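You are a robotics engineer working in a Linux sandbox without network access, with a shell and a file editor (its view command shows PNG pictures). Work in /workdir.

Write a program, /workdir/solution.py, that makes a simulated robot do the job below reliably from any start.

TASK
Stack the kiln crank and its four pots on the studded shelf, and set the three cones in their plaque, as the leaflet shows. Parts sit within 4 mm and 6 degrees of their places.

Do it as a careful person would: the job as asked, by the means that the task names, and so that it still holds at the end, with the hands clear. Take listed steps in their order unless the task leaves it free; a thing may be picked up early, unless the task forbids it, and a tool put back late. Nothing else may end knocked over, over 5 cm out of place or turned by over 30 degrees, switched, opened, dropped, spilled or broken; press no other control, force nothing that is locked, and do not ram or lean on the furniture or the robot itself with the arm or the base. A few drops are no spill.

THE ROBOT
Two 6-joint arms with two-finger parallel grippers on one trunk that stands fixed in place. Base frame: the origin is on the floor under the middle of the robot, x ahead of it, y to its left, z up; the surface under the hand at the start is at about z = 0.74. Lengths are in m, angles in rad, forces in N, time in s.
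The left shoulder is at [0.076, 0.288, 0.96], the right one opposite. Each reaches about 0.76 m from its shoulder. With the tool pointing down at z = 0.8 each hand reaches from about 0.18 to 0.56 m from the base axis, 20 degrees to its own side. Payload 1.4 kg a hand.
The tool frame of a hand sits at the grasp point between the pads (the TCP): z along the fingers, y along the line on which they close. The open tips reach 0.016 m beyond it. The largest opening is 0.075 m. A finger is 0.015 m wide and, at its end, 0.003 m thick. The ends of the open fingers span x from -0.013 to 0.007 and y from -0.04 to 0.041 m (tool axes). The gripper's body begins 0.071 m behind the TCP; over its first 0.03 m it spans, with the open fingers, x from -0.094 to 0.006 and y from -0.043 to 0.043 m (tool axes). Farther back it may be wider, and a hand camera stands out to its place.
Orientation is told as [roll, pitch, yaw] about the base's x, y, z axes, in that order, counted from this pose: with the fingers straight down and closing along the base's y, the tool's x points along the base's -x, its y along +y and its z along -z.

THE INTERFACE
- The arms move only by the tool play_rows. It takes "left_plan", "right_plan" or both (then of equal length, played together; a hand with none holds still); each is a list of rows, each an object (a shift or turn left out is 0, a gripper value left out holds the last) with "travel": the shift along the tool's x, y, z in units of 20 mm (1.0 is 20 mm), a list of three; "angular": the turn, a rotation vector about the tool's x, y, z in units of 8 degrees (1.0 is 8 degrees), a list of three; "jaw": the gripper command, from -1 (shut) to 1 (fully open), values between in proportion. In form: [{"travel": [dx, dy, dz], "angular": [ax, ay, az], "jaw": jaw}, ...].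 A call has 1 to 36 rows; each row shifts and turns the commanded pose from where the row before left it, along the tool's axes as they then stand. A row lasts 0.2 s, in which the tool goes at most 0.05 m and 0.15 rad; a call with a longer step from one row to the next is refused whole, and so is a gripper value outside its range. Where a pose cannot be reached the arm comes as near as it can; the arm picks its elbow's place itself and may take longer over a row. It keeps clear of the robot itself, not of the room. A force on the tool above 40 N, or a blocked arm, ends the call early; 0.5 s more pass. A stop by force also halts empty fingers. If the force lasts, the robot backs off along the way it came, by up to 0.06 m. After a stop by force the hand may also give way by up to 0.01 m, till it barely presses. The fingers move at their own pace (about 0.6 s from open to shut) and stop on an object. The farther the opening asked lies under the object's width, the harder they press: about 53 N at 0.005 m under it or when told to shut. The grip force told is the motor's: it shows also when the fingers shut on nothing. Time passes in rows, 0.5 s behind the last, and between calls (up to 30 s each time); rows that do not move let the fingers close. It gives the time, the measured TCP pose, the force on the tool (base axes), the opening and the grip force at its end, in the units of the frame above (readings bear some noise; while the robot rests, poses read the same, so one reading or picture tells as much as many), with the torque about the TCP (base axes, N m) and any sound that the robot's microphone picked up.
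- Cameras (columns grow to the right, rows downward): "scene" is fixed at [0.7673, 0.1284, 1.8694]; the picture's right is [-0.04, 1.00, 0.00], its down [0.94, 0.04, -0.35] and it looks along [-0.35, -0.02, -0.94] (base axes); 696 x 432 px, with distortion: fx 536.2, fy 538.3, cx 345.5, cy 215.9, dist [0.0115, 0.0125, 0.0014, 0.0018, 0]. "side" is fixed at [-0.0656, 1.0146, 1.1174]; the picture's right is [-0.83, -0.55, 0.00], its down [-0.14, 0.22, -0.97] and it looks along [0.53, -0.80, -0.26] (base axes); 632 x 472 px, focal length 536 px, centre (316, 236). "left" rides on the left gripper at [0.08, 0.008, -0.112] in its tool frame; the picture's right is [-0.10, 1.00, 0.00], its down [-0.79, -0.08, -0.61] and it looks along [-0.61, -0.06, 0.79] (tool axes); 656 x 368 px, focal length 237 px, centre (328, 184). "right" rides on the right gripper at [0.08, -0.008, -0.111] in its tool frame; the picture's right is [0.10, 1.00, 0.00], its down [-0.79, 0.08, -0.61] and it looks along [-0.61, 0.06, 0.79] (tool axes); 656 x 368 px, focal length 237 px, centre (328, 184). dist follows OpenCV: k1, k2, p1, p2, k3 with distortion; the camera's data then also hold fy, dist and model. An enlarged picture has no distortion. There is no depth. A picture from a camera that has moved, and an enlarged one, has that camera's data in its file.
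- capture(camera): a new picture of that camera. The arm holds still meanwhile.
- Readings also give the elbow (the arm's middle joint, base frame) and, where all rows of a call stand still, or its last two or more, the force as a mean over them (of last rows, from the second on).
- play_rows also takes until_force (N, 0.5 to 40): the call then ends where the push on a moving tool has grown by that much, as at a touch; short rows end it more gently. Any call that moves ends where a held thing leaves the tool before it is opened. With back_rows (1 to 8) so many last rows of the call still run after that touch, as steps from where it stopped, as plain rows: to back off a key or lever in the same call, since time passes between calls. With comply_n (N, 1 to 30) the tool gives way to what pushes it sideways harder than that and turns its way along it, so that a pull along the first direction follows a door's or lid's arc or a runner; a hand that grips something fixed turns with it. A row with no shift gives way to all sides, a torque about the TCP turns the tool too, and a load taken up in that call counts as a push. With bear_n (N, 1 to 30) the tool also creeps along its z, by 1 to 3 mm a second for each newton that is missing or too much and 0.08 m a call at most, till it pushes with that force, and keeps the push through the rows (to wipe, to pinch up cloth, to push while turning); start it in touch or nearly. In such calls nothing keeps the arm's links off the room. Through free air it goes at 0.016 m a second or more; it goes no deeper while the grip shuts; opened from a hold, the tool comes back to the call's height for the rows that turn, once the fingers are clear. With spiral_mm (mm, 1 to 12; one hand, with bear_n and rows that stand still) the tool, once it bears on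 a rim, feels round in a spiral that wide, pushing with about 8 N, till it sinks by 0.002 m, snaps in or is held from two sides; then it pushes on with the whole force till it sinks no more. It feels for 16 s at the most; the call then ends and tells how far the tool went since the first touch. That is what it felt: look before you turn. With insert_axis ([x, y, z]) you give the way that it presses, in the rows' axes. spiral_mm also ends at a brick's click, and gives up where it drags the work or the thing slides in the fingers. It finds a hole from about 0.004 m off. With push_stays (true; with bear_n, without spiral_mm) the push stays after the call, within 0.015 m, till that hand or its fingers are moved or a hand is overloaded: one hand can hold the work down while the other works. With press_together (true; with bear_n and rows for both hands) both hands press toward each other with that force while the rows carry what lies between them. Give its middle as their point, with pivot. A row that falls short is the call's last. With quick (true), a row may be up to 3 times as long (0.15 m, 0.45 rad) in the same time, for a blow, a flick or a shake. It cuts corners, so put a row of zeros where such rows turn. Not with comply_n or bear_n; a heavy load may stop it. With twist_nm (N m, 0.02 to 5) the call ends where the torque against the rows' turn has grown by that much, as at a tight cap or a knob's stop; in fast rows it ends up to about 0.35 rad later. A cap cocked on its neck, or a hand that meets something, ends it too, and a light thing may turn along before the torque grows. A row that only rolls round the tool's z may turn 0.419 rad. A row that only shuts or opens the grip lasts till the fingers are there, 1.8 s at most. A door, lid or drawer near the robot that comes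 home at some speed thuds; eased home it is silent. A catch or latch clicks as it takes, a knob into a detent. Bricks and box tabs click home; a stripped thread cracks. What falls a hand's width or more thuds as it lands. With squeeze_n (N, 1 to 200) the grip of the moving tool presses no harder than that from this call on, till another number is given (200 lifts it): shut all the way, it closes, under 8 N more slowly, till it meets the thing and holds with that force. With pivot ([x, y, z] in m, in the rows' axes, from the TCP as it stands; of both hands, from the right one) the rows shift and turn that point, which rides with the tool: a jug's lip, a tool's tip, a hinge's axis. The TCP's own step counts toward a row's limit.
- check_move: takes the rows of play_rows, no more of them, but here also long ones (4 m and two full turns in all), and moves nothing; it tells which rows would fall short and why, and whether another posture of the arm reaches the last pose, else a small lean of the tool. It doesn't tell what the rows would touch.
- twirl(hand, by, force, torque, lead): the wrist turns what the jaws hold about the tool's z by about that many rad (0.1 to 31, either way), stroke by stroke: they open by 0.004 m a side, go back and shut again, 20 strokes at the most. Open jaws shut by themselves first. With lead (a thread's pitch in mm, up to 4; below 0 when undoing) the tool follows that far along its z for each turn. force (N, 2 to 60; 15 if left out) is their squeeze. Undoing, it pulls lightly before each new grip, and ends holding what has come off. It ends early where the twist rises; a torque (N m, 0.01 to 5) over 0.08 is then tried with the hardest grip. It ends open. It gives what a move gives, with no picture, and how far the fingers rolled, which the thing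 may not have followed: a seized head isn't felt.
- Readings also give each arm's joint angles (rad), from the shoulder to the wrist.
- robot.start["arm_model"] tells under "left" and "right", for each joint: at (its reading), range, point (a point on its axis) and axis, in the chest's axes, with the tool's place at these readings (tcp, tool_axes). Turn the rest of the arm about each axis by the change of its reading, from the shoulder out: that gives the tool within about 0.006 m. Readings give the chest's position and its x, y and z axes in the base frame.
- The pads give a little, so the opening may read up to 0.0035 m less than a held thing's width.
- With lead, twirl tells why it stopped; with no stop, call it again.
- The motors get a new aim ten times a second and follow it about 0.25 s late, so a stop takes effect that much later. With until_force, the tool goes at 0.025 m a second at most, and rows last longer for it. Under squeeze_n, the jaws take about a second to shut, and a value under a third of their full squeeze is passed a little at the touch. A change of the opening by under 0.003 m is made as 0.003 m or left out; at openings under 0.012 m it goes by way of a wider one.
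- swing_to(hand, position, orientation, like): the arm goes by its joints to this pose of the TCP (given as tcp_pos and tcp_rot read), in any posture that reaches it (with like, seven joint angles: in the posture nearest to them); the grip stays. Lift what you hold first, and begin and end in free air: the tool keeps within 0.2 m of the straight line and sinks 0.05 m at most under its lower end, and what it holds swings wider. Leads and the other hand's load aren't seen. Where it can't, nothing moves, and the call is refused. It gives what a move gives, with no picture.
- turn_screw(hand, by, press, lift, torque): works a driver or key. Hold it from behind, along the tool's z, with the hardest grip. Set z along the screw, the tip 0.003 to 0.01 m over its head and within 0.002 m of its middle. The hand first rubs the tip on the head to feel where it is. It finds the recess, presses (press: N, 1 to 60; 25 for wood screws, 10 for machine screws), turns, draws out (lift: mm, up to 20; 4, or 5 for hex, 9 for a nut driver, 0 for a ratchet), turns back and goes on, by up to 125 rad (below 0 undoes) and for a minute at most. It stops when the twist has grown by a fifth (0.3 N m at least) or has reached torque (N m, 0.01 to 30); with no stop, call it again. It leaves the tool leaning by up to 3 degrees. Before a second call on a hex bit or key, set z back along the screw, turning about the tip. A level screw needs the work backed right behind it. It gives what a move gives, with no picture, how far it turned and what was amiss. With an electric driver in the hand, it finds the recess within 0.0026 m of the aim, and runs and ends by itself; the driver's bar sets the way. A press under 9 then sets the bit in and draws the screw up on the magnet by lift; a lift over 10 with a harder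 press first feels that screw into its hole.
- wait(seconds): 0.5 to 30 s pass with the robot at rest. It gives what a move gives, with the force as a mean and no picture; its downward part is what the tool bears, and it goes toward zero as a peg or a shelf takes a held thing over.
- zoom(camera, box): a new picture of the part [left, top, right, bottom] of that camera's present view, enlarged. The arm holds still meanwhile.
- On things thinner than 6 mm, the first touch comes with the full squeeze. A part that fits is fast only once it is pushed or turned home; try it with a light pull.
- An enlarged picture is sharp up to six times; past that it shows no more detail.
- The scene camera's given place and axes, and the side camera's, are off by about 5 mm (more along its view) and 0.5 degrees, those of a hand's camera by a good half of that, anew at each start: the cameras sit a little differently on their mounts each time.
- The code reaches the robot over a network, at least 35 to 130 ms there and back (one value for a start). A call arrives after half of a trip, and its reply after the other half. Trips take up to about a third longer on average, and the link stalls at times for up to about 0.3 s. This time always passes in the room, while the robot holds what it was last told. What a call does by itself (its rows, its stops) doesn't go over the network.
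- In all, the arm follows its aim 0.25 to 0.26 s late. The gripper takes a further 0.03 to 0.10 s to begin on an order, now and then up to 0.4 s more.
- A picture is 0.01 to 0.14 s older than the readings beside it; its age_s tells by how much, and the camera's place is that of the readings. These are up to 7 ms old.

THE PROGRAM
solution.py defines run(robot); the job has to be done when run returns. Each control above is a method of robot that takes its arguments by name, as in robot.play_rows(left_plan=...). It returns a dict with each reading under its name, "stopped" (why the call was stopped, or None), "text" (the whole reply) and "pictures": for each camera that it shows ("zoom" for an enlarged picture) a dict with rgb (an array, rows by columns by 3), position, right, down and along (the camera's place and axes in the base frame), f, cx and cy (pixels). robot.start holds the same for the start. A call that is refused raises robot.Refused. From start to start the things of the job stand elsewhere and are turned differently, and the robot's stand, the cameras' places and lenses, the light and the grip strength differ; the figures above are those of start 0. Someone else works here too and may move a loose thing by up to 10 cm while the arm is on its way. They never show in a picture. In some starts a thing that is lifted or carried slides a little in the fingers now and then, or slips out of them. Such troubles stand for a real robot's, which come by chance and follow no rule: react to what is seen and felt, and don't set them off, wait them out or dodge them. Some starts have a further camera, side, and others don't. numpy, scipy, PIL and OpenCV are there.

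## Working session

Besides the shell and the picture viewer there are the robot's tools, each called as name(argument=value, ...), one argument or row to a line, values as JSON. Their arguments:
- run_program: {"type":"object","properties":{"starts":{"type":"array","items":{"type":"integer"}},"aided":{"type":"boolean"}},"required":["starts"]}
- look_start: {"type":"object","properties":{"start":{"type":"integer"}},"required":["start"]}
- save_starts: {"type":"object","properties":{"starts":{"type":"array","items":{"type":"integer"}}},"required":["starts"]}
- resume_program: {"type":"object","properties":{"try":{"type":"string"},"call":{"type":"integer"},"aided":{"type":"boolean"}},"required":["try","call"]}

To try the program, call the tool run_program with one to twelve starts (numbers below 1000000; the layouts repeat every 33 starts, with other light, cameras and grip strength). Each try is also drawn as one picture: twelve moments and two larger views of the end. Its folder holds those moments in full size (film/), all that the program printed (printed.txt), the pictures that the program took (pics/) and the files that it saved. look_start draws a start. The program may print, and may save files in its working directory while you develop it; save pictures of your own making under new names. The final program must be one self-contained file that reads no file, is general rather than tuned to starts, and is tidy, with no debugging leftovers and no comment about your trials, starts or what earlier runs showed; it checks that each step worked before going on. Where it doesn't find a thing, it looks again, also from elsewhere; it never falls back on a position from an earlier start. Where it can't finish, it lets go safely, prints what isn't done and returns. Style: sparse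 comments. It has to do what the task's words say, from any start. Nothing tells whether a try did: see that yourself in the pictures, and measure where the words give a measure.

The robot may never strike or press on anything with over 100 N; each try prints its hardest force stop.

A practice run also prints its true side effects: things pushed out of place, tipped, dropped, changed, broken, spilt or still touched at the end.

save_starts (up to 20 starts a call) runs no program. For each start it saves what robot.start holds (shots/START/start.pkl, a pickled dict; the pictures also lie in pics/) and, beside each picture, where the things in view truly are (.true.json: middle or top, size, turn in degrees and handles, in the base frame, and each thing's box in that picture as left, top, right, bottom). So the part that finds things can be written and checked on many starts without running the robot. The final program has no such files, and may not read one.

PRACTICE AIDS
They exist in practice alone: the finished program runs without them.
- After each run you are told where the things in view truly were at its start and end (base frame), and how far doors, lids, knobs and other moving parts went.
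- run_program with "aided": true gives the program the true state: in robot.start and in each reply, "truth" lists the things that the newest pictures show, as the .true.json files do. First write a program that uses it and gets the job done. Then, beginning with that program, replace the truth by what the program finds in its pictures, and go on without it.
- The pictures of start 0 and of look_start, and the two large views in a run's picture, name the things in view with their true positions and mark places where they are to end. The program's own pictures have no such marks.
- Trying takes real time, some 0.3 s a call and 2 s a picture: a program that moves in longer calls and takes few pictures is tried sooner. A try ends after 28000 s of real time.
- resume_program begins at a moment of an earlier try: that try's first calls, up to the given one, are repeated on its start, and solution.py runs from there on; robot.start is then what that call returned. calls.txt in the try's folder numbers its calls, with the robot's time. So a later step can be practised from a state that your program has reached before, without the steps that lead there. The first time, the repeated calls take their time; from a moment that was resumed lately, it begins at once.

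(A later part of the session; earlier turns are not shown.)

```bash
cd /workdir && cat src/arm.py src/room.py
```

```text
from vision import *

OPEN, EMPTY = 0.075, 0.003
BLOCKS = {
    'zero': ([0] * 6, [0.025, 0.02, 0.02, 0.03, 0.03, 0.04]),
    'base': ([0] * 5, [0.015, 0.015, 0.008, 0.015, 0.015]),
    'mount': ([0] * 6, [0.003] * 3 + [0.005] * 3),
    'sag': ([0.0007, 0.0006, 0.0045, 0.01], [0.0006, 0.0006, 0.003, 0.005]),
    'lash': ([0.0018, 0.0006, 0.0004, 0.0004, 0.0004, 0.0005], [0.0008] + [0.0003] * 5),
    'rest': ([0] * 6, [0.0006] * 3 + [0.0012] * 3),
}
ENDS = np.cumsum([0] + [len(m) for m, _ in BLOCKS.values()])
PART = {name: slice(a, b) for name, a, b in zip(BLOCKS, ENDS, ENDS[1:])}
MEANS, SIZES = (np.concatenate(column).astype(float) for column in zip(*BLOCKS.values()))
JITTER = np.array([0.0003] * 3 + [0.0007] * 3)
STICTION = np.array([0.0021, 0.0058, 0.004, 0.004, 0.0022, 0.001])  # how far each joint trails its aim


class Trouble(Exception):
    """A step did not work."""


def weight_torques(points, axes, p, R):
    masses = [(1.4, (points[1] + points[2]) / 2), (1.0, (points[2] + points[3]) / 2), (0.45, points[3]),
              (0.4, points[4] + 0.02 * R[:, 2]), (0.7, p + R @ [-0.044, 0, -0.09])]
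    out = []
    for j in range(1, 5):
        moment = sum(m * (c - points[j]) for m, c in masses[j - 1:])
        out.append(9.81 * (moment[0] * axes[j][1] - moment[1] * axes[j][0]))
    return np.array(out)


def finger_balls():
    """Balls over one finger: x, distance from its pad, z and radius."""
    rows = []
    for z, far, r in ((0.0148, -0.007, 0.0015), (0.01, -0.013, 0.002), (0.004, -0.017, 0.0025), (-0.004, -0.023, 0.003),
                      (-0.012, -0.03, 0.004), (-0.022, -0.039, 0.006), (-0.034, -0.052, 0.009), (-0.047, -0.072, 0.012),
                      (-0.061, -0.097, 0.0145)):
        first, last = 0.007 - r + 0.1 * r, far + r
        rows += [(x, r, z, r) for x in np.linspace(first, last, 2 + int((first - last) / (0.004 + 1.2 * r)))]
    return np.array(rows)


PADS = finger_balls()
PALM = np.array([(x, y, -0.08, 0.016) for x in np.linspace(-0.084, -0.004, 5) for y in (-0.029, 0, 0.029)]
                + [(-0.08, 0, -0.103, 0.024), (-0.044, 0, -0.11, 0.034), (-0.044, 0, -0.135, 0.034)])
STICK = np.array([(x, 0.1 * x, -0.121, 0.011) for x in (0.01, 0.028, 0.046, 0.062)] + [(0.086, 0.008, -0.119, 0.018)])
HAND_BALLS = 2 * len(PADS) + len(PALM) + len(STICK)


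def own_gap(hand, balls):
    """The gap between the hand and its own arm's foot and upper arm, for sets of balls."""
    foot = np.broadcast_to(np.r_[arm_root(hand) - 0.05 * UP, 0.055], (len(balls), 1, 4))
    mine = np.concatenate([foot, balls[:, HAND_BALLS + 11:HAND_BALLS + 16]], 1)[:, None]
    outer = balls[:, [0, len(PADS), HAND_BALLS - 1, HAND_BALLS - 3], None]
    return (np.linalg.norm(outer[..., :3] - mine[..., :3], axis=-1) - outer[..., 3] - mine[..., 3]).min((1, 2))


class Arm:
    """Moves one arm, and learns from its camera where the hand truly is (a Kalman filter over the arm's faults)."""

    def __init__(self, robot, hand):
        self.robot, self.hand = robot, hand
        self.x, self.P = MEANS.copy(), np.diag(SIZES ** 2)
        self.slack = self.droop = self.bare_droop = np.zeros(6)
        self.q = read_joints(hand, robot.start)
        self.read(robot.start)
        self.aim, self.seen_at = self.q.copy(), self.q.copy()
        picture = robot.start['pictures'][hand]
        eye, (p, R) = eye_of(picture), fk(hand, self.q)
        self.lens = lens_of(picture)
        self.camera = (R.T @ (eye.p - p), R.T @ eye.R)
        self.held = self.load = self.gripped = self.stopped = None

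    def read(self, reply):
        q = read_joints(self.hand, reply)
        p, R = fk(self.hand, q)
        miss = np.r_[reply[self.hand + '_tcp_pos'] - p, log(read_rot(reply[self.hand + '_tcp_rot']) @ R.T)]
        w = np.array([8.0] * 3 + [1.0] * 3)
        J = jacobian(self.hand, q) * w[:, None]
        q = q + np.linalg.solve(J.T @ J + 0.3 * np.eye(6), J.T @ (miss * w))
        self.take_up(q)
        self.refresh()
        self.width, self.squeeze = reply[self.hand + '_width'], reply[self.hand + '_finger_force']
        self.force = np.array(reply.get(self.hand + '_mean force', reply[self.hand + '_force']))

    def take_up(self, q):
        self.slack = np.clip(self.slack - (q - self.q) / (MEANS[PART['lash']] + 0.0005), -1, 1)
        self.q = q

    def bend(self, q, x):
        d = x[PART['zero']] + x[PART['lash']] * self.slack
        d[1:5] += x[PART['sag']] * weight_torques(*chain(self.hand, q))
        return d

    def frame(self, x):
        """The turn and shift from the arm's own frame to the room's."""
        base, root = x[PART['base']], arm_root(self.hand)
        turn = exp([base[3], base[4], 0.0])
        return turn, root + base[:3] - turn @ root

    def refresh(self):
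        self.bent, self.stand = self.bend(self.q, self.x), self.frame(self.x)

    def pose(self, q):
        """The tool's pose at other readings, with the arm bent as it is now."""
        (p, R), (turn, shift) = fk(self.hand, q + self.bent), self.stand
        return turn @ p + shift, turn @ R

    def balls(self, q, width, loaded=False):
        """For many readings, the tool's places and balls over the hand and the arm."""
        (_, shoulder, elbow, wrist, centre, _), axes, p, R = chain(self.hand, q + self.bent)
        hand = np.tile(np.vstack([PADS, PADS, PALM, STICK * [1, SIDE[self.hand], 1, 1]]), (len(q), 1, 1))
        hand[:, :2 * len(PADS), 1] += np.reshape(width, (-1, 1)) / 2
        hand[:, :len(PADS), 1] *= -1
        links = [centre + k * axes[4] for k in (0, 0.045, 0.078)] + [(centre + wrist) / 2]
        links += [*np.linspace(wrist, elbow, 7), *np.linspace(elbow, shoulder, 6)[1:]]
        pts = [hand[..., :3] @ R.swapaxes(1, 2) + p[:, None], np.stack(links, 1)]
        radii = [hand[0, :, 3], np.r_[0.038, 0.038, 0.038, np.full(len(links) - 3, 0.045)]]
        if loaded and self.held is not None:
            cover = self.held.shape.cover
            pts.append((cover[:, :3] @ self.load[1].T + self.load[0]) @ R.swapaxes(1, 2) + p[:, None])
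            radii.append(cover[:, 3])
        turn, shift = self.stand
        pts = np.concatenate(pts, 1) @ turn.T + shift
        return p @ turn.T + shift, np.dstack([pts, np.tile(np.concatenate(radii), (len(q), 1))])

    def detours(self, q):
        """Postures over and behind one."""
        p, R = self.pose(q)
        back = unit((arm_root(self.hand) - p) * [1, 1, 0])
        moves = ((0.03, 0), (0.07, 0), (0.12, 0), (0.19, 0), (0.02, 0.06), (0.07, 0.07), (0.14, 0.08), (0.04, 0.14))
        return [d for d in (self.rough_joints(p + up * UP + r * back, R) for up, r in moves) if within(d, 0.03)]

    def drawn_in(self, az, r, z, tilt):
        return self.rough_joints(arm_root(self.hand) * [1, 1, 0] + rz(az) @ [r, 0, z], tool_rot(az, tilt))

    def havens(self):
        """Postures near the arm's foot, to pass through."""
        found = (self.drawn_in(az, *rest) for az in np.arange(-1.6, 1.7, 0.4)
                 for rest in ((0.3, 0.9, 0.2), (0.42, 0.9, 0.4), (0.24, 1.0, 0.2), (0.38, 1.04, 0.6), (0.3, 1.18, 0.8)))
        return [q for q in found if within(q, 0.03)]

    def tool(self, x=None):
        x = self.x if x is None else x
        p, R = fk(self.hand, self.q + self.bend(self.q, x))
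        (turn, shift), rest = self.frame(x), x[PART['rest']]
        return turn @ p + shift + rest[:3], exp(rest[3:]) @ turn @ R

    def lens_pose(self, x=None):
        """The camera's pose in the tool's frame."""
        mount = (self.x if x is None else x)[PART['mount']]
        return self.camera[0] + mount[:3], exp(mount[3:]) @ self.camera[1]

    def eye(self, x=None):
        (p, R), (at, axes) = self.tool(x), self.lens_pose(x)
        return Eye(p + R @ at, R @ axes)

    def rough_joints(self, p, R):
        turn, shift = self.stand
        return ik(self.hand, (p - shift) @ turn, turn.T @ R) - self.bent

    def joints(self, p, R):
        """The readings at which the tool truly has this pose."""
        rest = self.x[PART['rest']]
        q = self.rough_joints(p - rest[:3], exp(-rest[3:]) @ R)
        if not within(q, -0.01):
            raise Trouble('a pose is out of reach')
        return q + self.bent - self.bend(q, self.x)

    def expect(self):
        """The camera pose that the model expects, a square root of its covariance, and its slopes."""
        keep, rest = math.exp(-np.abs(self.q - self.seen_at).max() / 0.4), PART['rest']
        self.seen_at = self.q.copy()
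        self.x[rest] *= keep
        self.P[rest] *= keep
        self.P[:, rest] *= keep
        self.P[rest, rest] += np.diag((1 - keep ** 2) * SIZES[rest] ** 2)
        eye, J = self.eye(), []
        for step in np.eye(len(self.x)) * 1e-5:
            other = self.eye(self.x + step)
            J.append(np.r_[other.p - eye.p, log(other.R @ eye.R.T)] / 1e-5)
        J = np.array(J).T
        return eye, np.linalg.cholesky(J @ self.P @ J.T + np.diag(JITTER ** 2)), J

    def learn(self, J, root, twist, covariance):
        S = root @ root.T
        gain = self.P @ J.T @ np.linalg.inv(S)
        self.x = self.x + gain @ twist
        self.P = self.P - gain @ (S - covariance) @ gain.T
        self.refresh()

    def hold(self, body, anew=True):
        """Notes where a body lies in the hand; anew, also as the place where it was gripped."""
        p, R = self.tool()
        self.held, self.load = body, (R.T @ (body.p - p), R.T @ body.R)
        self.gripped = self.load if anew else self.gripped

    def centre(self, point, across):
        """The pads square the held body: one of its points comes between them, one of its axes across them."""
        at, axes = self.load
        middle = (at + axes @ point) * [1, 0, 1]
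        axes = exp(np.cross(axes @ across, [0, 1, 0])) @ axes
        self.load = self.gripped = (middle - axes @ point, axes)

    def carry(self):
        if self.held is not None:
            p, R = self.tool()
            self.held.p, self.held.R = p + R @ self.load[0], R @ self.load[1]

    def tool_for(self, p, R):
        """The tool's pose that puts the held body there."""
        axes = R @ self.load[1].T
        return p - axes @ self.load[0], axes

    def play(self, aims, **options):
        """Sends joint aims as rows; without any, one row that stands still."""
        poses, rows = [fk(self.hand, q) for q in [self.aim] + aims], []
        for (p0, A), (p1, B) in zip(poses, poses[1:]):
            turn = log(A.T @ B)
            n = math.ceil(max(np.linalg.norm(p1 - p0) / 0.048, np.linalg.norm(turn) / 0.145, 0.5))
            rows += [{'travel': ((p1 - p0) @ A @ exp(k * turn / n) / n / 0.02).tolist(),
                      'angular': (np.degrees(turn / n) / 8).tolist()} for k in range(n)]
        rows = rows or [{'jaw': options.pop('jaw')}]
        for first in range(0, len(rows), 36):
            try:
                reply = self.robot.play_rows(**{self.hand + '_plan': rows[first:first + 36]}, **options)
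            except self.robot.Refused as refusal:
                raise Trouble(f'a move of the {self.hand} arm was refused: {refusal}')
            self.stopped = reply['stopped'] or next((key for key in reply if 'out of reach' in key), None)
            if self.stopped:
                break
        for q in () if self.stopped else aims[:-1]:
            self.take_up(q - aims[-1] + read_joints(self.hand, reply))
        self.read(reply)
        self.aim = self.q.copy() if self.stopped else aims[-1] if aims else self.aim
        self.carry()

    def follow(self, path, pace=1.0, eased=True, gain=0.7, **options):
        """Moves the joints through waypoints, aiming ahead by their friction and droop."""
        aims, q = [], self.q
        for goal in path:
            lead = self.droop + STICTION * np.clip((goal - q) / 0.002, -1, 1)
            (p0, A), (p1, B) = fk(self.hand, q), fk(self.hand, goal)
            size = max(np.abs(goal - q).max() / 0.1, np.linalg.norm(p1 - p0) / 0.035, np.linalg.norm(log(A.T @ B)) / 0.11)
            t = np.linspace(0, 1, math.ceil(size / pace * (1 + 0.5 * eased) + 0.001) + 1 + 2 * eased)[bool(aims):]
            aims += [np.clip(q + (goal - q) * s + lead, LOW, HIGH) for s in (t * t * (3 - 2 * t) if eased else t)]
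            q = goal
        self.play(aims, **options)
        if self.stopped:
            raise Trouble(f'the {self.hand} arm was stopped: {self.stopped}')
        self.droop = np.clip(self.droop + gain * (q - self.q), -0.06, 0.06)
        if self.held is None:
            self.bare_droop = self.droop
        elif self.width < EMPTY:
            raise Trouble(f'the {self.held.kind} has slipped out')

    def grip(self, width, squeeze=200):
        self.play([], jaw=float(np.clip(2 * width / OPEN - 1, -1, 1)), squeeze_n=squeeze)

    def shift(self, p, R, pace=0.4, gain=0.5, **options):
        """A straight move to a true pose."""
        p0, A = self.tool()
        n = max(1, math.ceil(max(np.linalg.norm(p - p0) / 0.012, np.linalg.norm(log(R @ A.T)) / 0.04)))
        path = [self.joints(p0 + (p - p0) * k / n, exp(log(R @ A.T) * k / n) @ A) for k in range(1, n + 1)]
        self.follow(path, pace, False, gain, **options)

    def settle(self, p, R, slack=0.001, upright=0.0015, point=(0, 0, 0), tries=6):
        """Nudges the arm till a point of the tool stands where that pose puts it; returns the miss."""
        for left in range(tries, -1, -1):
            at, axes = self.tool()
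            miss = p + R @ point - at - axes @ point
            if left == 0 or (math.hypot(*miss[:2]) < slack and abs(miss[2]) < upright
                             and np.linalg.norm(log(R @ axes.T)) < 0.012):
                return miss
            self.shift(p, R)
from find import *
from arm import *
import heapq

NO_MARGIN = 0.02


def block(xs, ys, zs):
    return np.array([(x, y, z) for x in xs for y in ys for z in zs], float)


# What stands round the work, from the table's near right corner.
FURNITURE = [
    block((0.03, 0.4), (-0.8, -0.05), (0.3, 1.09)),
    block((0.35, 1.0), (-0.8, -0.035), (0.3, 1.2)),
    block((0.412, 0.7), (0.08, 0.57), (0.7, 1.035)),
    np.array([(x, y, z) for y in (0.52, 1.02) for x, z in ((0.375, 0.7), (0.55, 1.025), (0.8, 1.025), (0.8, 0.7))]),
    block((0.3, 1.0), (1.1, 1.8), (0.3, 0.92)),
]
TRUNK = [block((-0.15, 0.168), (-0.44, 0.44), (0.76, 0.866)), block((-0.08, 0.03), (-0.05, 0.05), (0.8, 1.8))]


class Room:
    """What is known of the table, and the ways of an arm through it."""

    def __init__(self, corner):
        self.bodies = []
        self.furnish(corner, np.zeros(3))

    def furnish(self, corner, stand):
        self.corner = np.array(corner)
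        self.area = np.c_[self.corner, self.corner + BENCH]
        self.fixed = [Solid(f + np.r_[self.corner, 0]) for f in FURNITURE] + [Solid(f + stand) for f in TRUNK]

    def all(self, *kinds):
        return [b for b in self.bodies if b.kind in kinds]

    def one(self, kind):
        return next(iter(self.all(kind)), None)

    def on_table(self, pts, border):
        return ((pts[..., :2] > self.area[:, 0] + border) & (pts[..., :2] < self.area[:, 1] - border)).all(-1)

    def gaps(self, balls, skip=(), other=None):
        """For sets of balls (set, ball, 4), the gap to each obstacle near by, as rows."""
        flat, rows = balls.reshape(-1, 4).astype(np.float32), []
        pts, radii = flat[:, :3], flat[:, 3]
        low, high = (np.ascontiguousarray(pts.T) + s * (radii + NO_MARGIN) for s in (-1, 1))

        def near(a, b):
            return np.flatnonzero(((low < b[:, None].astype(np.float32)) & (high > a[:, None].astype(np.float32))).all(0))

        def add(found, gap):
            row = np.full(len(flat), NO_MARGIN, np.float32)
            row[found] = gap - radii[found]
            rows.append(row.reshape(len(balls), -1).min(1))

        for solid in self.fixed:
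            found = near(solid.corners.min(0), solid.corners.max(0))
            add(found, solid.depth(pts[found]))
        for body in self.bodies:
            corners = body.at(body.shape.corners)
            found = near(corners.min(0), corners.max(0)) if body not in skip else ()
            if len(found):
                local = body.local(pts[found])
                add(found, np.min([s.depth(local) for s in body.shape.solids], 0))
        if other is not None:
            theirs = other.balls(other.q[None], OPEN)[1][0]
            theirs = theirs[theirs[:, 3] > 0.012]
            found = near(theirs[:, :3].min(0) - 0.08, theirs[:, :3].max(0) + 0.08)
            add(found, (cdist(pts[found], theirs[:, :3]) - theirs[:, 3]).min(1) - 0.025)
        return np.array(rows)

    def sweep_gaps(self, arm, path, width, other):
        """Tool places and least gaps along joint waypoints, with what the arm holds."""
        pts, balls = arm.balls(np.array(path), width, loaded=True)
        gap = self.gaps(balls, [arm.held], other).min(0)
        gap = np.minimum(gap, (balls[..., 2] - balls[..., 3]).min(1) - TABLE)
        return pts, np.minimum(gap, own_gap(arm.hand, balls))

    def route(self, arm, goal, other, width, margin=0.015):
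        """Joint waypoints from where the arm stands to a goal, kept over the table when it carries something."""
        nodes = [arm.q, goal] + arm.detours(arm.q) + arm.detours(goal) + arm.havens()
        at, gap = self.sweep_gaps(arm, nodes, width, other)
        ends = np.minimum(gap[:2], margin) - 0.002
        carried = arm.held is not None
        border = min(0.0, *((p[:2] - self.corner).min() - 0.01 for p in at[:2]))

        def length(i, j):
            high = max(at[i, 2], at[j, 2]) - max(at[0, 2], at[1, 2])
            return np.linalg.norm(at[i] - at[j]) + 0.1 * np.linalg.norm(nodes[i] - nodes[j]) + 0.03 + carried * max(high, 0)

        def free(i, j):
            n = 2 + int(max(np.linalg.norm(at[i] - at[j]) / 0.01, np.abs(nodes[i] - nodes[j]).max() / 0.05))
            pts, gaps = self.sweep_gaps(arm, np.linspace(nodes[i], nodes[j], n), width, other)
            need = (ends + 0.2 * cdist(pts, at[:2])).min(1)
            return (gaps >= np.minimum(need, margin)).all() and (not carried or self.on_table(pts, border).all())

        usable = [0, 1] + [k for k in range(2, len(nodes)) if gap[k] > ends.min()]
        queue, done = [(0.0, 0.0, [0])], set()
        while queue:
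            _, cost, way = heapq.heappop(queue)
            if way[-1] in done or (len(way) > 1 and not free(*way[-2:])):
                continue
            if way[-1] == 1:
                return [nodes[k] for k in way[1:]]
            done.add(way[-1])
            for k in set(usable) - done:
                step = cost + length(way[-1], k)
                heapq.heappush(queue, (step + (length(k, 1) if k != 1 else 0), step, way + [k]))
        return None
```

```bash
cd /workdir && cat src/plan.py src/find.py src/kin.py
```

```text
from room import *

WIDTHS = {'blue': 0.0535, 'pink': 0.0555, 'green': 0.0555, 'yellow': 0.0555, 'tall': 0.0246, 'short': 0.0246,
          'setter': 0.022, 'plaque': 0.03, **dict.fromkeys(CONES, 0.0095)}
SQUEEZES = {'setter': 45, 'plaque': 30, **dict.fromkeys(POTS + PILLARS, 30), **dict.fromkeys(CONES, 20)}
TILTS = np.radians([-40, -30, -20, -10, 0, 10, 20, 28, 35, 41, 46, 50, 54, 59, 65])
REGRASP, RISE = 2.5, 0.032
TIPS = np.array([[0.006, 0, 0.0163], [-0.007, 0, 0.0155], [-0.013, 0, 0.01]])


class Grasp:
    """The tool's pose in a part's frame, with the pad's point put on the part's point.

    A hand that leans sideways to take a part rights it between the pads, so it gives it without that lean."""

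    def __init__(self, kind, point, yaw, tilt, floor, cost=0.0, pad=(-0.002, 0, 0.004), width=None, room=0.018, lean=0.0):
        R, self.point = tool_rot(yaw, tilt), np.array(point, float)
        p = self.point - R @ pad
        p[2] = max(p[2], floor - (TIPS @ R[2]).min())
        turn = exp(lean * rz(yaw)[:, 0])
        self.poses = [(self.point + turn @ (p - self.point) + 0.018 * abs(lean) * UP, turn @ R), (p, R)]
        self.width, self.squeeze = width or WIDTHS[kind], SQUEEZES[kind]
        self.openings = [min(self.width + room, OPEN), self.width + 0.009]
        self.cost = cost + 0.6 * (wrap(tilt) - 0.2) ** 2 + 15 * abs(lean)

    def as_held(self, load):
        """This grasp as the part truly lies in the hand."""
        grasp = copy.copy(self)
        grasp.poses = [(-load[0] @ load[1], load[1].T)] * 2
        return grasp


def grasps_for(kind, tilts=TILTS):
    out = []
    for t in tilts:
        if kind in POTS:
            z = {'blue': 0.038, 'yellow': 0.0235}.get(kind, 0.017)
            out += [Grasp(kind, (0, 0, z), 0, t, 0.005, cost, room=room) for room, cost in ((0.02, 0), (0.011, 0.8))]
        elif kind in PILLARS:
            body = SHAPES[kind].height - PEG
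            out += [Grasp(kind, (0, 0, body - 0.014), 0, t, 0.005, cost, room=room) for room, cost in ((0.02, 0), (0.011, 0.8))]
            out.append(Grasp(kind, (0, 0, body + 0.009), 0, t, body + 0.002, 2.5, (-0.001, 0, 0.009), 0.0108))
        elif kind == 'setter':
            out += [Grasp(kind, (0, 0.044, 0.006), yaw, t, 0.002, cost, (-0.002, 0, 0.011))
                    for yaw, cost in ((-math.pi / 2, 0), (math.pi / 2, 0.2))]
            out.append(Grasp(kind, (0, RING, 0.006), -math.pi / 2, t, 0.002, 4, (-0.002, 0, 0.011), 0.0306))
        elif kind == 'plaque':
            out += [Grasp(kind, (x, 0, 0.009), yaw, t, 0.0035, 15 * abs(x), (-0.002, 0, 0.009), room=0.013, lean=lean)
                    for yaw in (0, math.pi) for x in (-0.028, -0.014, 0, 0.014, 0.028) for lean in (0, -0.22, 0.22)]
        else:
            out += [Grasp(kind, (0, -0.0015, z), yaw, t, 0.016, cost, room=0.012)
                    for yaw in (0, math.pi) for z, cost in ((0.032, 0), (0.042, 0.4))]
    return out


GRASPS = {kind: grasps_for(kind) for kind in WIDTHS}


def spins_of(body):
    """Turns about a part's own axis that leave it looking the same."""
    return np.arange(0, 2 * math.pi - 0.01, PERIODS.get(body.kind, math.pi / 12))


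class Stance:
    """One arm's pose at a part that stands somewhere, for one grasp."""

    def __init__(self, arm, grasp, spin, p, R, cost):
        self.arm, self.grasp, self.spin, self.p, self.R, self.cost = arm, grasp, spin, p, R, cost

    def tool_at(self, body):
        return body.at(self.p), body.R @ self.R


def strain(q):
    """How awkward postures are."""
    tight = np.maximum(0.3 - np.minimum(q - LOW, HIGH - q), 0) / 0.2
    straight = np.maximum(0.9 - q[..., 2] + BEND, 0) / 0.4
    return (tight ** 2).sum(-1) + straight ** 2 + 0.5 * q[..., 4] ** 2 + 0.12 * q[..., 5] ** 2


def stances(room, arm, body, grasps, rise, skip, giving=False, spare=1.0):
    """For each grasp the best stance at a part, from which the hand can also rise that far."""
    if not grasps:
        return {}
    spins, heights = spins_of(body), np.linspace(0, rise, 2 + int(rise / 0.025))
    which, spin = (a.ravel() for a in np.meshgrid(np.arange(len(grasps)), spins))
    places, axes = (np.array([g.poses[giving][k] for g in grasps])[which] for k in (0, 1))
    places, axes = (rz(spin) @ places[..., None])[..., 0], rz(spin) @ axes
    p, R = body.at(places), body.R @ axes
    q = arm.rough_joints(p + heights[:, None, None] * UP, R)
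    left = np.flatnonzero((within(q, 0.02 + 0.03 * spare) & (q[..., 2] > BEND + 0.14 + 0.08 * spare)).all(0) & (np.abs(R[:, 2, 1]) < 0.55))
    cost, crowding, widths = strain(q).max(0), np.zeros(len(p)), np.array([g.openings[giving] for g in grasps])[which]
    for level in q:
        if len(left) == 0:
            return {}
        balls = arm.balls(level[left], widths[left])[1]
        gaps = np.vstack([room.gaps(balls, skip), own_gap(arm.hand, balls)])
        crowding[left] = np.maximum(crowding[left], ((np.maximum(0.012 - gaps, 0) / 0.006) ** 2).sum(0))
        left = left[(gaps.min(0) > 0.0012 * spare) & ((balls[..., 2] - balls[..., 3]).min(1) > TABLE)]
        left = left[np.argsort((cost + crowding)[left])]
        left = left[np.tril(which[left] == which[left, None]).sum(1) <= 5]
    return {grasps[which[k]]: Stance(arm, grasps[which[k]], spin[k], places[k], axes[k], cost[k] + crowding[k])
            for k in left[::-1]}


class Move:
    """One carry of a part by one arm."""

    def __init__(self, body, take, give, goal):
        self.body, self.take, self.give, self.goal = body, take, give, goal
        self.cost, self.origin, self.setbacks = take.cost + give.cost + take.grasp.cost, body.p.copy(), 0


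def best_move(body, takes, gives, goal):
    moves = [Move(body, takes[g], gives[g], goal) for g in takes if g in gives]
    return min(moves, key=lambda m: m.cost, default=None)


def rise_for(body):
    """How far a part is lifted before it is carried off."""
    return 0.03 if body.kind in ('setter', 'plaque') else 0.04


def free_spots(room, body, toward):
    """Clear places on the table for a part, the handiest first."""
    upright = Body(body.kind, body.shape, (0, 0, 0), rz(body.yaw) if body.R[2, 2] > 0.9 else np.eye(3))
    spots = lifted(spots_in(room.area, 0.0125), TABLE)
    spots = spots[room.on_table(spots, body.shape.radius + 0.018)]
    rim = np.vstack([np.zeros(2), polygon(body.shape.radius, 10), polygon(body.shape.radius / 2, 5)])
    spare = np.zeros(len(spots))
    for extra in (0.012, 0.024, 0.036):
        balls = np.dstack([spots[:, None] + lifted(rim, 0.008), np.full((len(spots), len(rim)), extra)])
        spare += room.gaps(balls, [body]).min(0) > 0
    cost = toward(spots) - 0.03 * spare
    chosen = []
    for k in np.argsort(cost):
        if spare[k] and all(np.linalg.norm(spots[k] - c.p) > 0.035 for c in chosen):
            chosen.append(upright.copy(spots[k]))
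            if len(chosen) == 14:
                break
    return chosen


def plan_move(room, arms, bodies, goal, shunned):
    """The next carry that brings one of these like parts to a goal: straight there, or to a spot on the table."""
    kind = bodies[0].kind
    there = [b for b in bodies if np.linalg.norm(b.p - goal.p) < 0.03]
    gives = {a: stances(room, a, goal, GRASPS[kind], RISE, there, True) for a in arms}
    takes = {(b, a): stances(room, a, b, GRASPS[kind], rise_for(b), [b]) for b in there or bodies for a in arms}
    for (b, a), take in takes.items():
        for grasp, stance in take.items():
            stance.cost += sum(0.7 * (b is c) + 0.5 * (a is s.arm) + 1.5 * (grasp is s.grasp) for c, s in shunned)
    direct = [best_move(b, take, gives[a], goal) for (b, a), take in takes.items()]
    best = min(filter(None, direct), key=lambda m: m.cost, default=None)
    ends = {a: min(s.cost + s.grasp.cost for s in give.values()) for a, give in gives.items() if give}
    starts = {key: min(s.cost + s.grasp.cost for s in take.values()) for key, take in takes.items() if take}
    if not ends or not starts:
        return best
    last = min(ends, key=ends.get)
    body, first = min(starts, key=lambda key: starts[key] + 0.3 * (key[1] is not last))
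    least, total = starts[body, first] + ends[last] + REGRASP, best.cost if best else np.inf

    def reach(spots):
        return np.max([np.abs(np.linalg.norm((spots - arm_root(a.hand))[:, :2], axis=1) - 0.35) for a in (first, last)], 0)

    for spot in free_spots(room, body, reach) if least < total else ():
        put = best_move(body, takes[body, first], stances(room, first, spot, list(takes[body, first]), 0.04, [body], True), spot)
        again = put and best_move(body, stances(room, last, spot, list(gives[last]), 0.04, [body]), gives[last], goal)
        if again and put.cost + again.cost + REGRASP < total:
            best, total = put, put.cost + again.cost + REGRASP
        if total < least + 1.0:
            break
    return best
from vision import *

# Log red/green, log blue/green and log green, all against the table's: middles and spreads.
TINTS = {
    'shelf': ((0.28, -0.26, 0.25), (0.06, 0.07, 0.3)),
    'setter': ((0.41, -0.49, 0.1), (0.06, 0.09, 0.35)),
    'plaque': ((0.33, -0.38, 0.1), (0.06, 0.08, 0.35)),
    'rack': ((0.35, -0.43, 0.15), (0.06, 0.09, 0.35)),
    'blue': ((0.135, -0.09, 0.1), (0.045, 0.06, 0.3)),
    'green': ((0.16, -0.32, -0.12), (0.045, 0.08, 0.45)),
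    'pink': ((0.37, -0.19, -0.08), (0.07, 0.05, 0.45)),
    'yellow': ((0.29, -0.42, 0.08), (0.055, 0.11, 0.42)),
    'short': ((0.3, -0.33, -0.65), (0.07, 0.11, 0.55)),
    'tall': ((0.74, -0.87, -0.8), (0.13, 0.3, 0.55)),
    'red': ((1.15, -0.65, -1.1), (0.3, 0.25, 0.7)),
    'teal': ((-0.55, -0.3, -0.7), (0.35, 0.2, 0.7)),
    'purple': ((0.7, 0.25, -1.1), (0.3, 0.25, 0.7)),
}
COUNTS = {'shelf': 1, 'setter': 3, 'rack': 1, 'plaque': 1, 'pink': 1, 'green': 1, 'yellow': 1, 'blue': 1, 'tall': 3,
          'short': 6}
BENCH = np.array([0.42, 1.08])
POTS, PILLARS, CONES = ('blue', 'pink', 'green', 'yellow'), ('tall', 'short'), ('red', 'teal', 'purple')
PERIODS = {'shelf': 2 * math.pi, 'rack': 2 * math.pi, 'plaque': 2 * math.pi, 'setter': 2 * math.pi / 3,
           **dict.fromkeys(CONES, 2 * math.pi / 3)}
PROBES = {
    'shelf': lifted(np.vstack([[0, 0], oblong(0.09, 0.103, (0, -0.022)), polygon(0.09, 8, 0, (0, -0.022))]), 0.016),
    'setter': lifted(np.vstack([[0, 0]] + [polygon(r, 3, THIRDS[0]) for r in (0.04, 0.058, 0.083)]
                               + [polygon(0.022, 3, -THIRDS[0])]), PLATE),
    'plaque': lifted(np.vstack([oblong(0.014, 0.009), oblong(0.04, 0.01)]), 0.0159),
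    'rack': lifted(np.vstack([oblong(0.018, 0.015), oblong(0.05, 0.015), oblong(0.05, 0.005)]), 0.0158),
    'blue': np.vstack([lifted(polygon(0.0248, 7, 100 * z), z) for z in (0.056, 0.052)]),
    **dict.fromkeys(('pink', 'green'), np.vstack([lifted(polygon(0.0258, 7, 75 * z), z) for z in (0.024, 0.018)])),
    'yellow': lifted(polygon(0.025, 12), 0.032),
    'tall': np.vstack([lifted(polygon(0.008, 3, 20 * z), z) for z in (0.008, 0.035, 0.066)] + [[0, 0, 0.085]]),
    'short': np.vstack([lifted(polygon(0.008, 3, 30 * z), z) for z in (0.008, 0.022, 0.036)] + [[0, 0, 0.055]]),
    **dict.fromkeys(CONES, np.outer([0.02, 0.028, 0.036, 0.044, 0.052], UP)),
}


def likeness(view, kind, pts):
    """How much the picture has the colour of this kind at these points."""
    uv = view.project(pts)
    tint = lookup(view.tint(), uv)
    far = sum(((tint[..., k] - middle) / spread) ** 2 for k, (middle, spread) in enumerate(zip(*TINTS[kind])))
    return np.exp(-0.35 * far) * view.inside(uv, 0)


def spots_in(area, step):
    xs, ys = (np.arange(a, b, step) for a, b in area)
    return np.stack(np.meshgrid(xs, ys, indexing='ij'), -1).reshape(-1, 2)


def find_corner(view):
    """The table's near right corner, from where its blue begins and ends."""
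    step = 0.002
    xs, ys = np.arange(0.05, 0.8, step), np.arange(-0.7, 1.0, step)
    uv = view.project(np.stack(np.broadcast_arrays(xs[:, None], ys[None], TABLE), -1))
    tint = lookup(view.tint(), uv)
    top = np.where(view.inside(uv, 0), np.clip((tint[..., 1] - tint[..., 0] + 0.3) / 0.15, 0, 1), np.nan)

    def rises(field):
        change = np.nan_to_num(field[8:] - field[:-8]).mean(1)
        return np.convolve(change, np.hanning(9), 'same')

    near = xs[4 + rises(top[xs < 0.5][:, (ys > -0.3) & (ys < 0.7)]).argmax()]
    across, width = rises(top[(xs > near) & (xs < near + BENCH[0])].T), round(BENCH[1] / step)
    return np.array([near, ys[4 + (across[:-width] - across[width:]).argmax()]])


def proposals(view, kind, area, rest, count):
    """The likeliest places and turns by colour alone; rest is the part's pose on a level at the origin."""
    period = PERIODS.get(kind, 0) if rest.R[2, 2] > 0.9 else 2 * math.pi
    probes, size = rest.at(PROBES[kind]), SHAPES[kind].radius
    step = 0.0025 if size < 0.04 else 0.005
    spots = lifted(spots_in(area, step), 0.0)
    if period:
        hub = probes.mean(0) * UP + lifted(polygon(0.012, 4), 0.0) * (size > 0.04)
        spots = spots[likeness(view, kind, spots[:, None] + hub).max(1) > 0.2]
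    yaws = np.arange(0, period, 0.13) if period else [0.0]
    scores = np.array([likeness(view, kind, spots[:, None] + probes @ rz(a).T).mean(1) for a in yaws])
    best, turn, found = scores.max(0), scores.argmax(0), []
    while len(found) < count and len(best) and best.max() > 0.25:
        k = best.argmax()
        found.append(rest.copy(spots[k] + rz(yaws[turn[k]]) @ rest.p, rz(yaws[turn[k]]) @ rest.R))
        best[np.linalg.norm(spots - spots[k], axis=1) < max(0.6 * size, 0.012)] = 0
    return found


def standing_doubt(body, shift, turn):
    """The doubt of a body that rests on a level; an upright round one has no turn."""
    return doubt_of(shift, turn=turn * (body.kind in PERIODS or body.lean > 0.4))


def judge(view, body, others, span=0.008, swing=0.12):
    """Fits a body that rests on a level to one view; returns how well its edges and colour agree."""
    pixel = np.linalg.norm(body.p - view.eye.p) / view.f
    view = view.around(body.at(body.shape.corners), 12 + 1.5 * span / pixel)
    if view is None:
        return 0.0
    doubt = standing_doubt(body, 0.01, 0.05 + swing)
    fit = Fit([view], [body], {body: spread_of(doubt)}, spread_of(doubt_of()), others, gap=max(2.0, 0.002 / pixel, 0.04 * body.shape.radius / pixel))
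    if not fit.traces:
        return 0.0
    step = max(0.0015, pixel)
    turn = (swing, min(0.12, step / body.shape.radius)) if doubt[5] else 0
    fit.sweep(body, grid((span, step), (span, step), 0, 0, 0, turn), min(step / pixel, 6))
    share, count = fit.settle((5, 3, 2)).support()
    tint = np.sort(likeness(view, body.kind, body.at(PROBES[body.kind])))
    return share * count / (count + 4) * min(1.0, 0.3 + 1.4 * tint[len(tint) // 4:].mean())


def overlap(a, b):
    """Whether two bodies would stand in each other."""
    def enters(one, other):
        pts = other.local(one.at(np.vstack([PROBES[one.kind], [0, 0, 0.005]])))
        return min(s.depth(pts).min() for s in other.shape.solids) < -0.002

    return enters(a, b) or enters(b, a)


def search(view, kind, area, others, count=1, rest=None):
    """Sightings of a kind in an area, best first, as (score, body)."""
    rest = rest or Body(kind, SHAPES[kind], TABLE * UP)
    found = []
    for body in proposals(view, kind, area, rest, 2 * count + 4):
        if any(overlap(body, b) for b in others if b.kind in PROBES):
            continue
        options = [body]
        if kind in ('shelf', 'rack', 'plaque') or rest.R[2, 2] < 0.9:
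            middle = body.at((0, -0.0222 * (kind == 'shelf'), body.shape.height / 2))
            for a in (1, 2, 3) if kind == 'shelf' else (2,):
                turn = rz(a * math.pi / 2)
                options.append(body.copy(middle + turn @ (body.p - middle), turn @ body.R))
        span = 0.018 if kind == 'shelf' else 0.008
        found.append(max(((judge(view, b, others, span), b) for b in options), key=lambda f: f[0]))
    kept = []
    for score, body in sorted(found, key=lambda f: -f[0]):
        if not any(overlap(body, b) for b in others + [b for _, b in kept] if b.kind in PROBES):
            kept.append((score, body))
    return kept
import math
import numpy as np
import cv2
from scipy.spatial import ConvexHull
from scipy.spatial.distance import cdist
from scipy.spatial.transform import Rotation

R0 = np.diag([-1.0, 1.0, -1.0])
UP = np.array([0.0, 0.0, 1.0])
SIDE = {'left': 1.0, 'right': -1.0}
UPPER, FORE, BEND, WRIST, SHOULDER = 0.264, 0.25224, 0.24017, 0.074, 0.02
TO_WRIST = np.array([-0.044, 0.0, -0.1663])
LOW = np.array([-2.5, -1.535, 0.035, -1.535, -1.535, -2.059])
HIGH = np.array([2.5, 2.059, 3.054, 1.535, 1.535, 2.059])


def about(axis, angle):
    R = np.zeros(np.shape(angle) + (3, 3))
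    i, j = (axis + 1) % 3, (axis + 2) % 3
    R[..., axis, axis] = 1
    R[..., i, i] = R[..., j, j] = np.cos(angle)
    R[..., j, i] = np.sin(angle)
    R[..., i, j] = -R[..., j, i]
    return R


def rx(angle):
    return about(0, angle)


def ry(angle):
    return about(1, angle)


def rz(angle):
    return about(2, angle)


def exp(v):
    return cv2.Rodrigues(np.asarray(v, float))[0]


def log(R):
    return Rotation.from_matrix(R).as_rotvec()


def unit(v):
    return v / np.linalg.norm(v)


def wrap(a, period=2 * math.pi):
    return (a + period / 2) % period - period / 2


def tool_rot(yaw, tilt=0.0, roll=0.0):
    """Tool axes with the fingers leaning toward yaw by tilt."""
    return rz(yaw) @ ry(-tilt) @ rx(roll) @ R0


def read_rot(rpy):
    return rz(rpy[2]) @ ry(rpy[1]) @ rx(rpy[0]) @ R0


def arm_root(hand):
    return np.array([0.06, 0.3 * SIDE[hand], 0.96])


def chain(hand, q):
    """Joint points, joint axes, tool place and tool axes at the six joint angles (or at many sets of them)."""
    az, a, b, c, sway, roll = np.moveaxis(q, -1, 0)
    A = rz(az)
    out, across = A[..., 0], A[..., 1]
    root = arm_root(hand) + 0 * out
    shoulder = root + SHOULDER * out
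    elbow = shoulder + UPPER * (A @ ry(a))[..., 2]
    wrist = elbow + FORE * (A @ ry(a + b - BEND))[..., 2]
    B = A @ ry(a + b + c - math.pi)
    centre = wrist - WRIST * B[..., 2]
    C = B @ rx(sway)
    R = C @ rz(roll) @ R0
    points = np.array([root, shoulder, elbow, wrist, centre, centre])
    axes = np.array([A[..., 2], across, across, across, B[..., 0], C[..., 2]])
    return points, axes, centre - R @ TO_WRIST, R


def fk(hand, q):
    return chain(hand, q)[2:]


def jacobian(hand, q):
    points, axes, p, _ = chain(hand, q)
    return np.vstack([np.cross(axes, p - points).T, axes.T])


def ik(hand, p, R):
    """Joint angles for tool poses (elbow up); not a number where one is too far."""
    x, y, z = np.moveaxis(p + R @ TO_WRIST - arm_root(hand), -1, 0)
    az = np.arctan2(y, x)
    M = rz(-az) @ R @ R0
    lean = np.arctan2(M[..., 0, 2], M[..., 2, 2])
    sway = -np.arcsin(np.clip(M[..., 1, 2], -1, 1))
    roll = np.arctan2(M[..., 1, 0], M[..., 1, 1])
    u = np.hypot(x, y) - SHOULDER + WRIST * np.sin(lean)
    v = z + WRIST * np.cos(lean)
    c = (u * u + v * v - UPPER ** 2 - FORE ** 2) / (2 * UPPER * FORE)
    e = np.arccos(np.where(np.abs(c) < 1, c, np.nan))
    a = np.arctan2(u, v) - np.arctan2(FORE * np.sin(e), UPPER + FORE * np.cos(e))
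    return np.stack([az, a, e + BEND, lean + math.pi - a - e - BEND, sway, roll], -1)


def within(q, margin):
    return ((q > LOW + margin) & (q < HIGH - margin)).all(-1)


def read_joints(hand, reply):
    j, s = reply[hand + '_joint angles'], SIDE[hand]
    return np.array([-s * j[0], j[1], j[3], j[4], s * (j[5] - math.pi / 2), s * j[6]])
```

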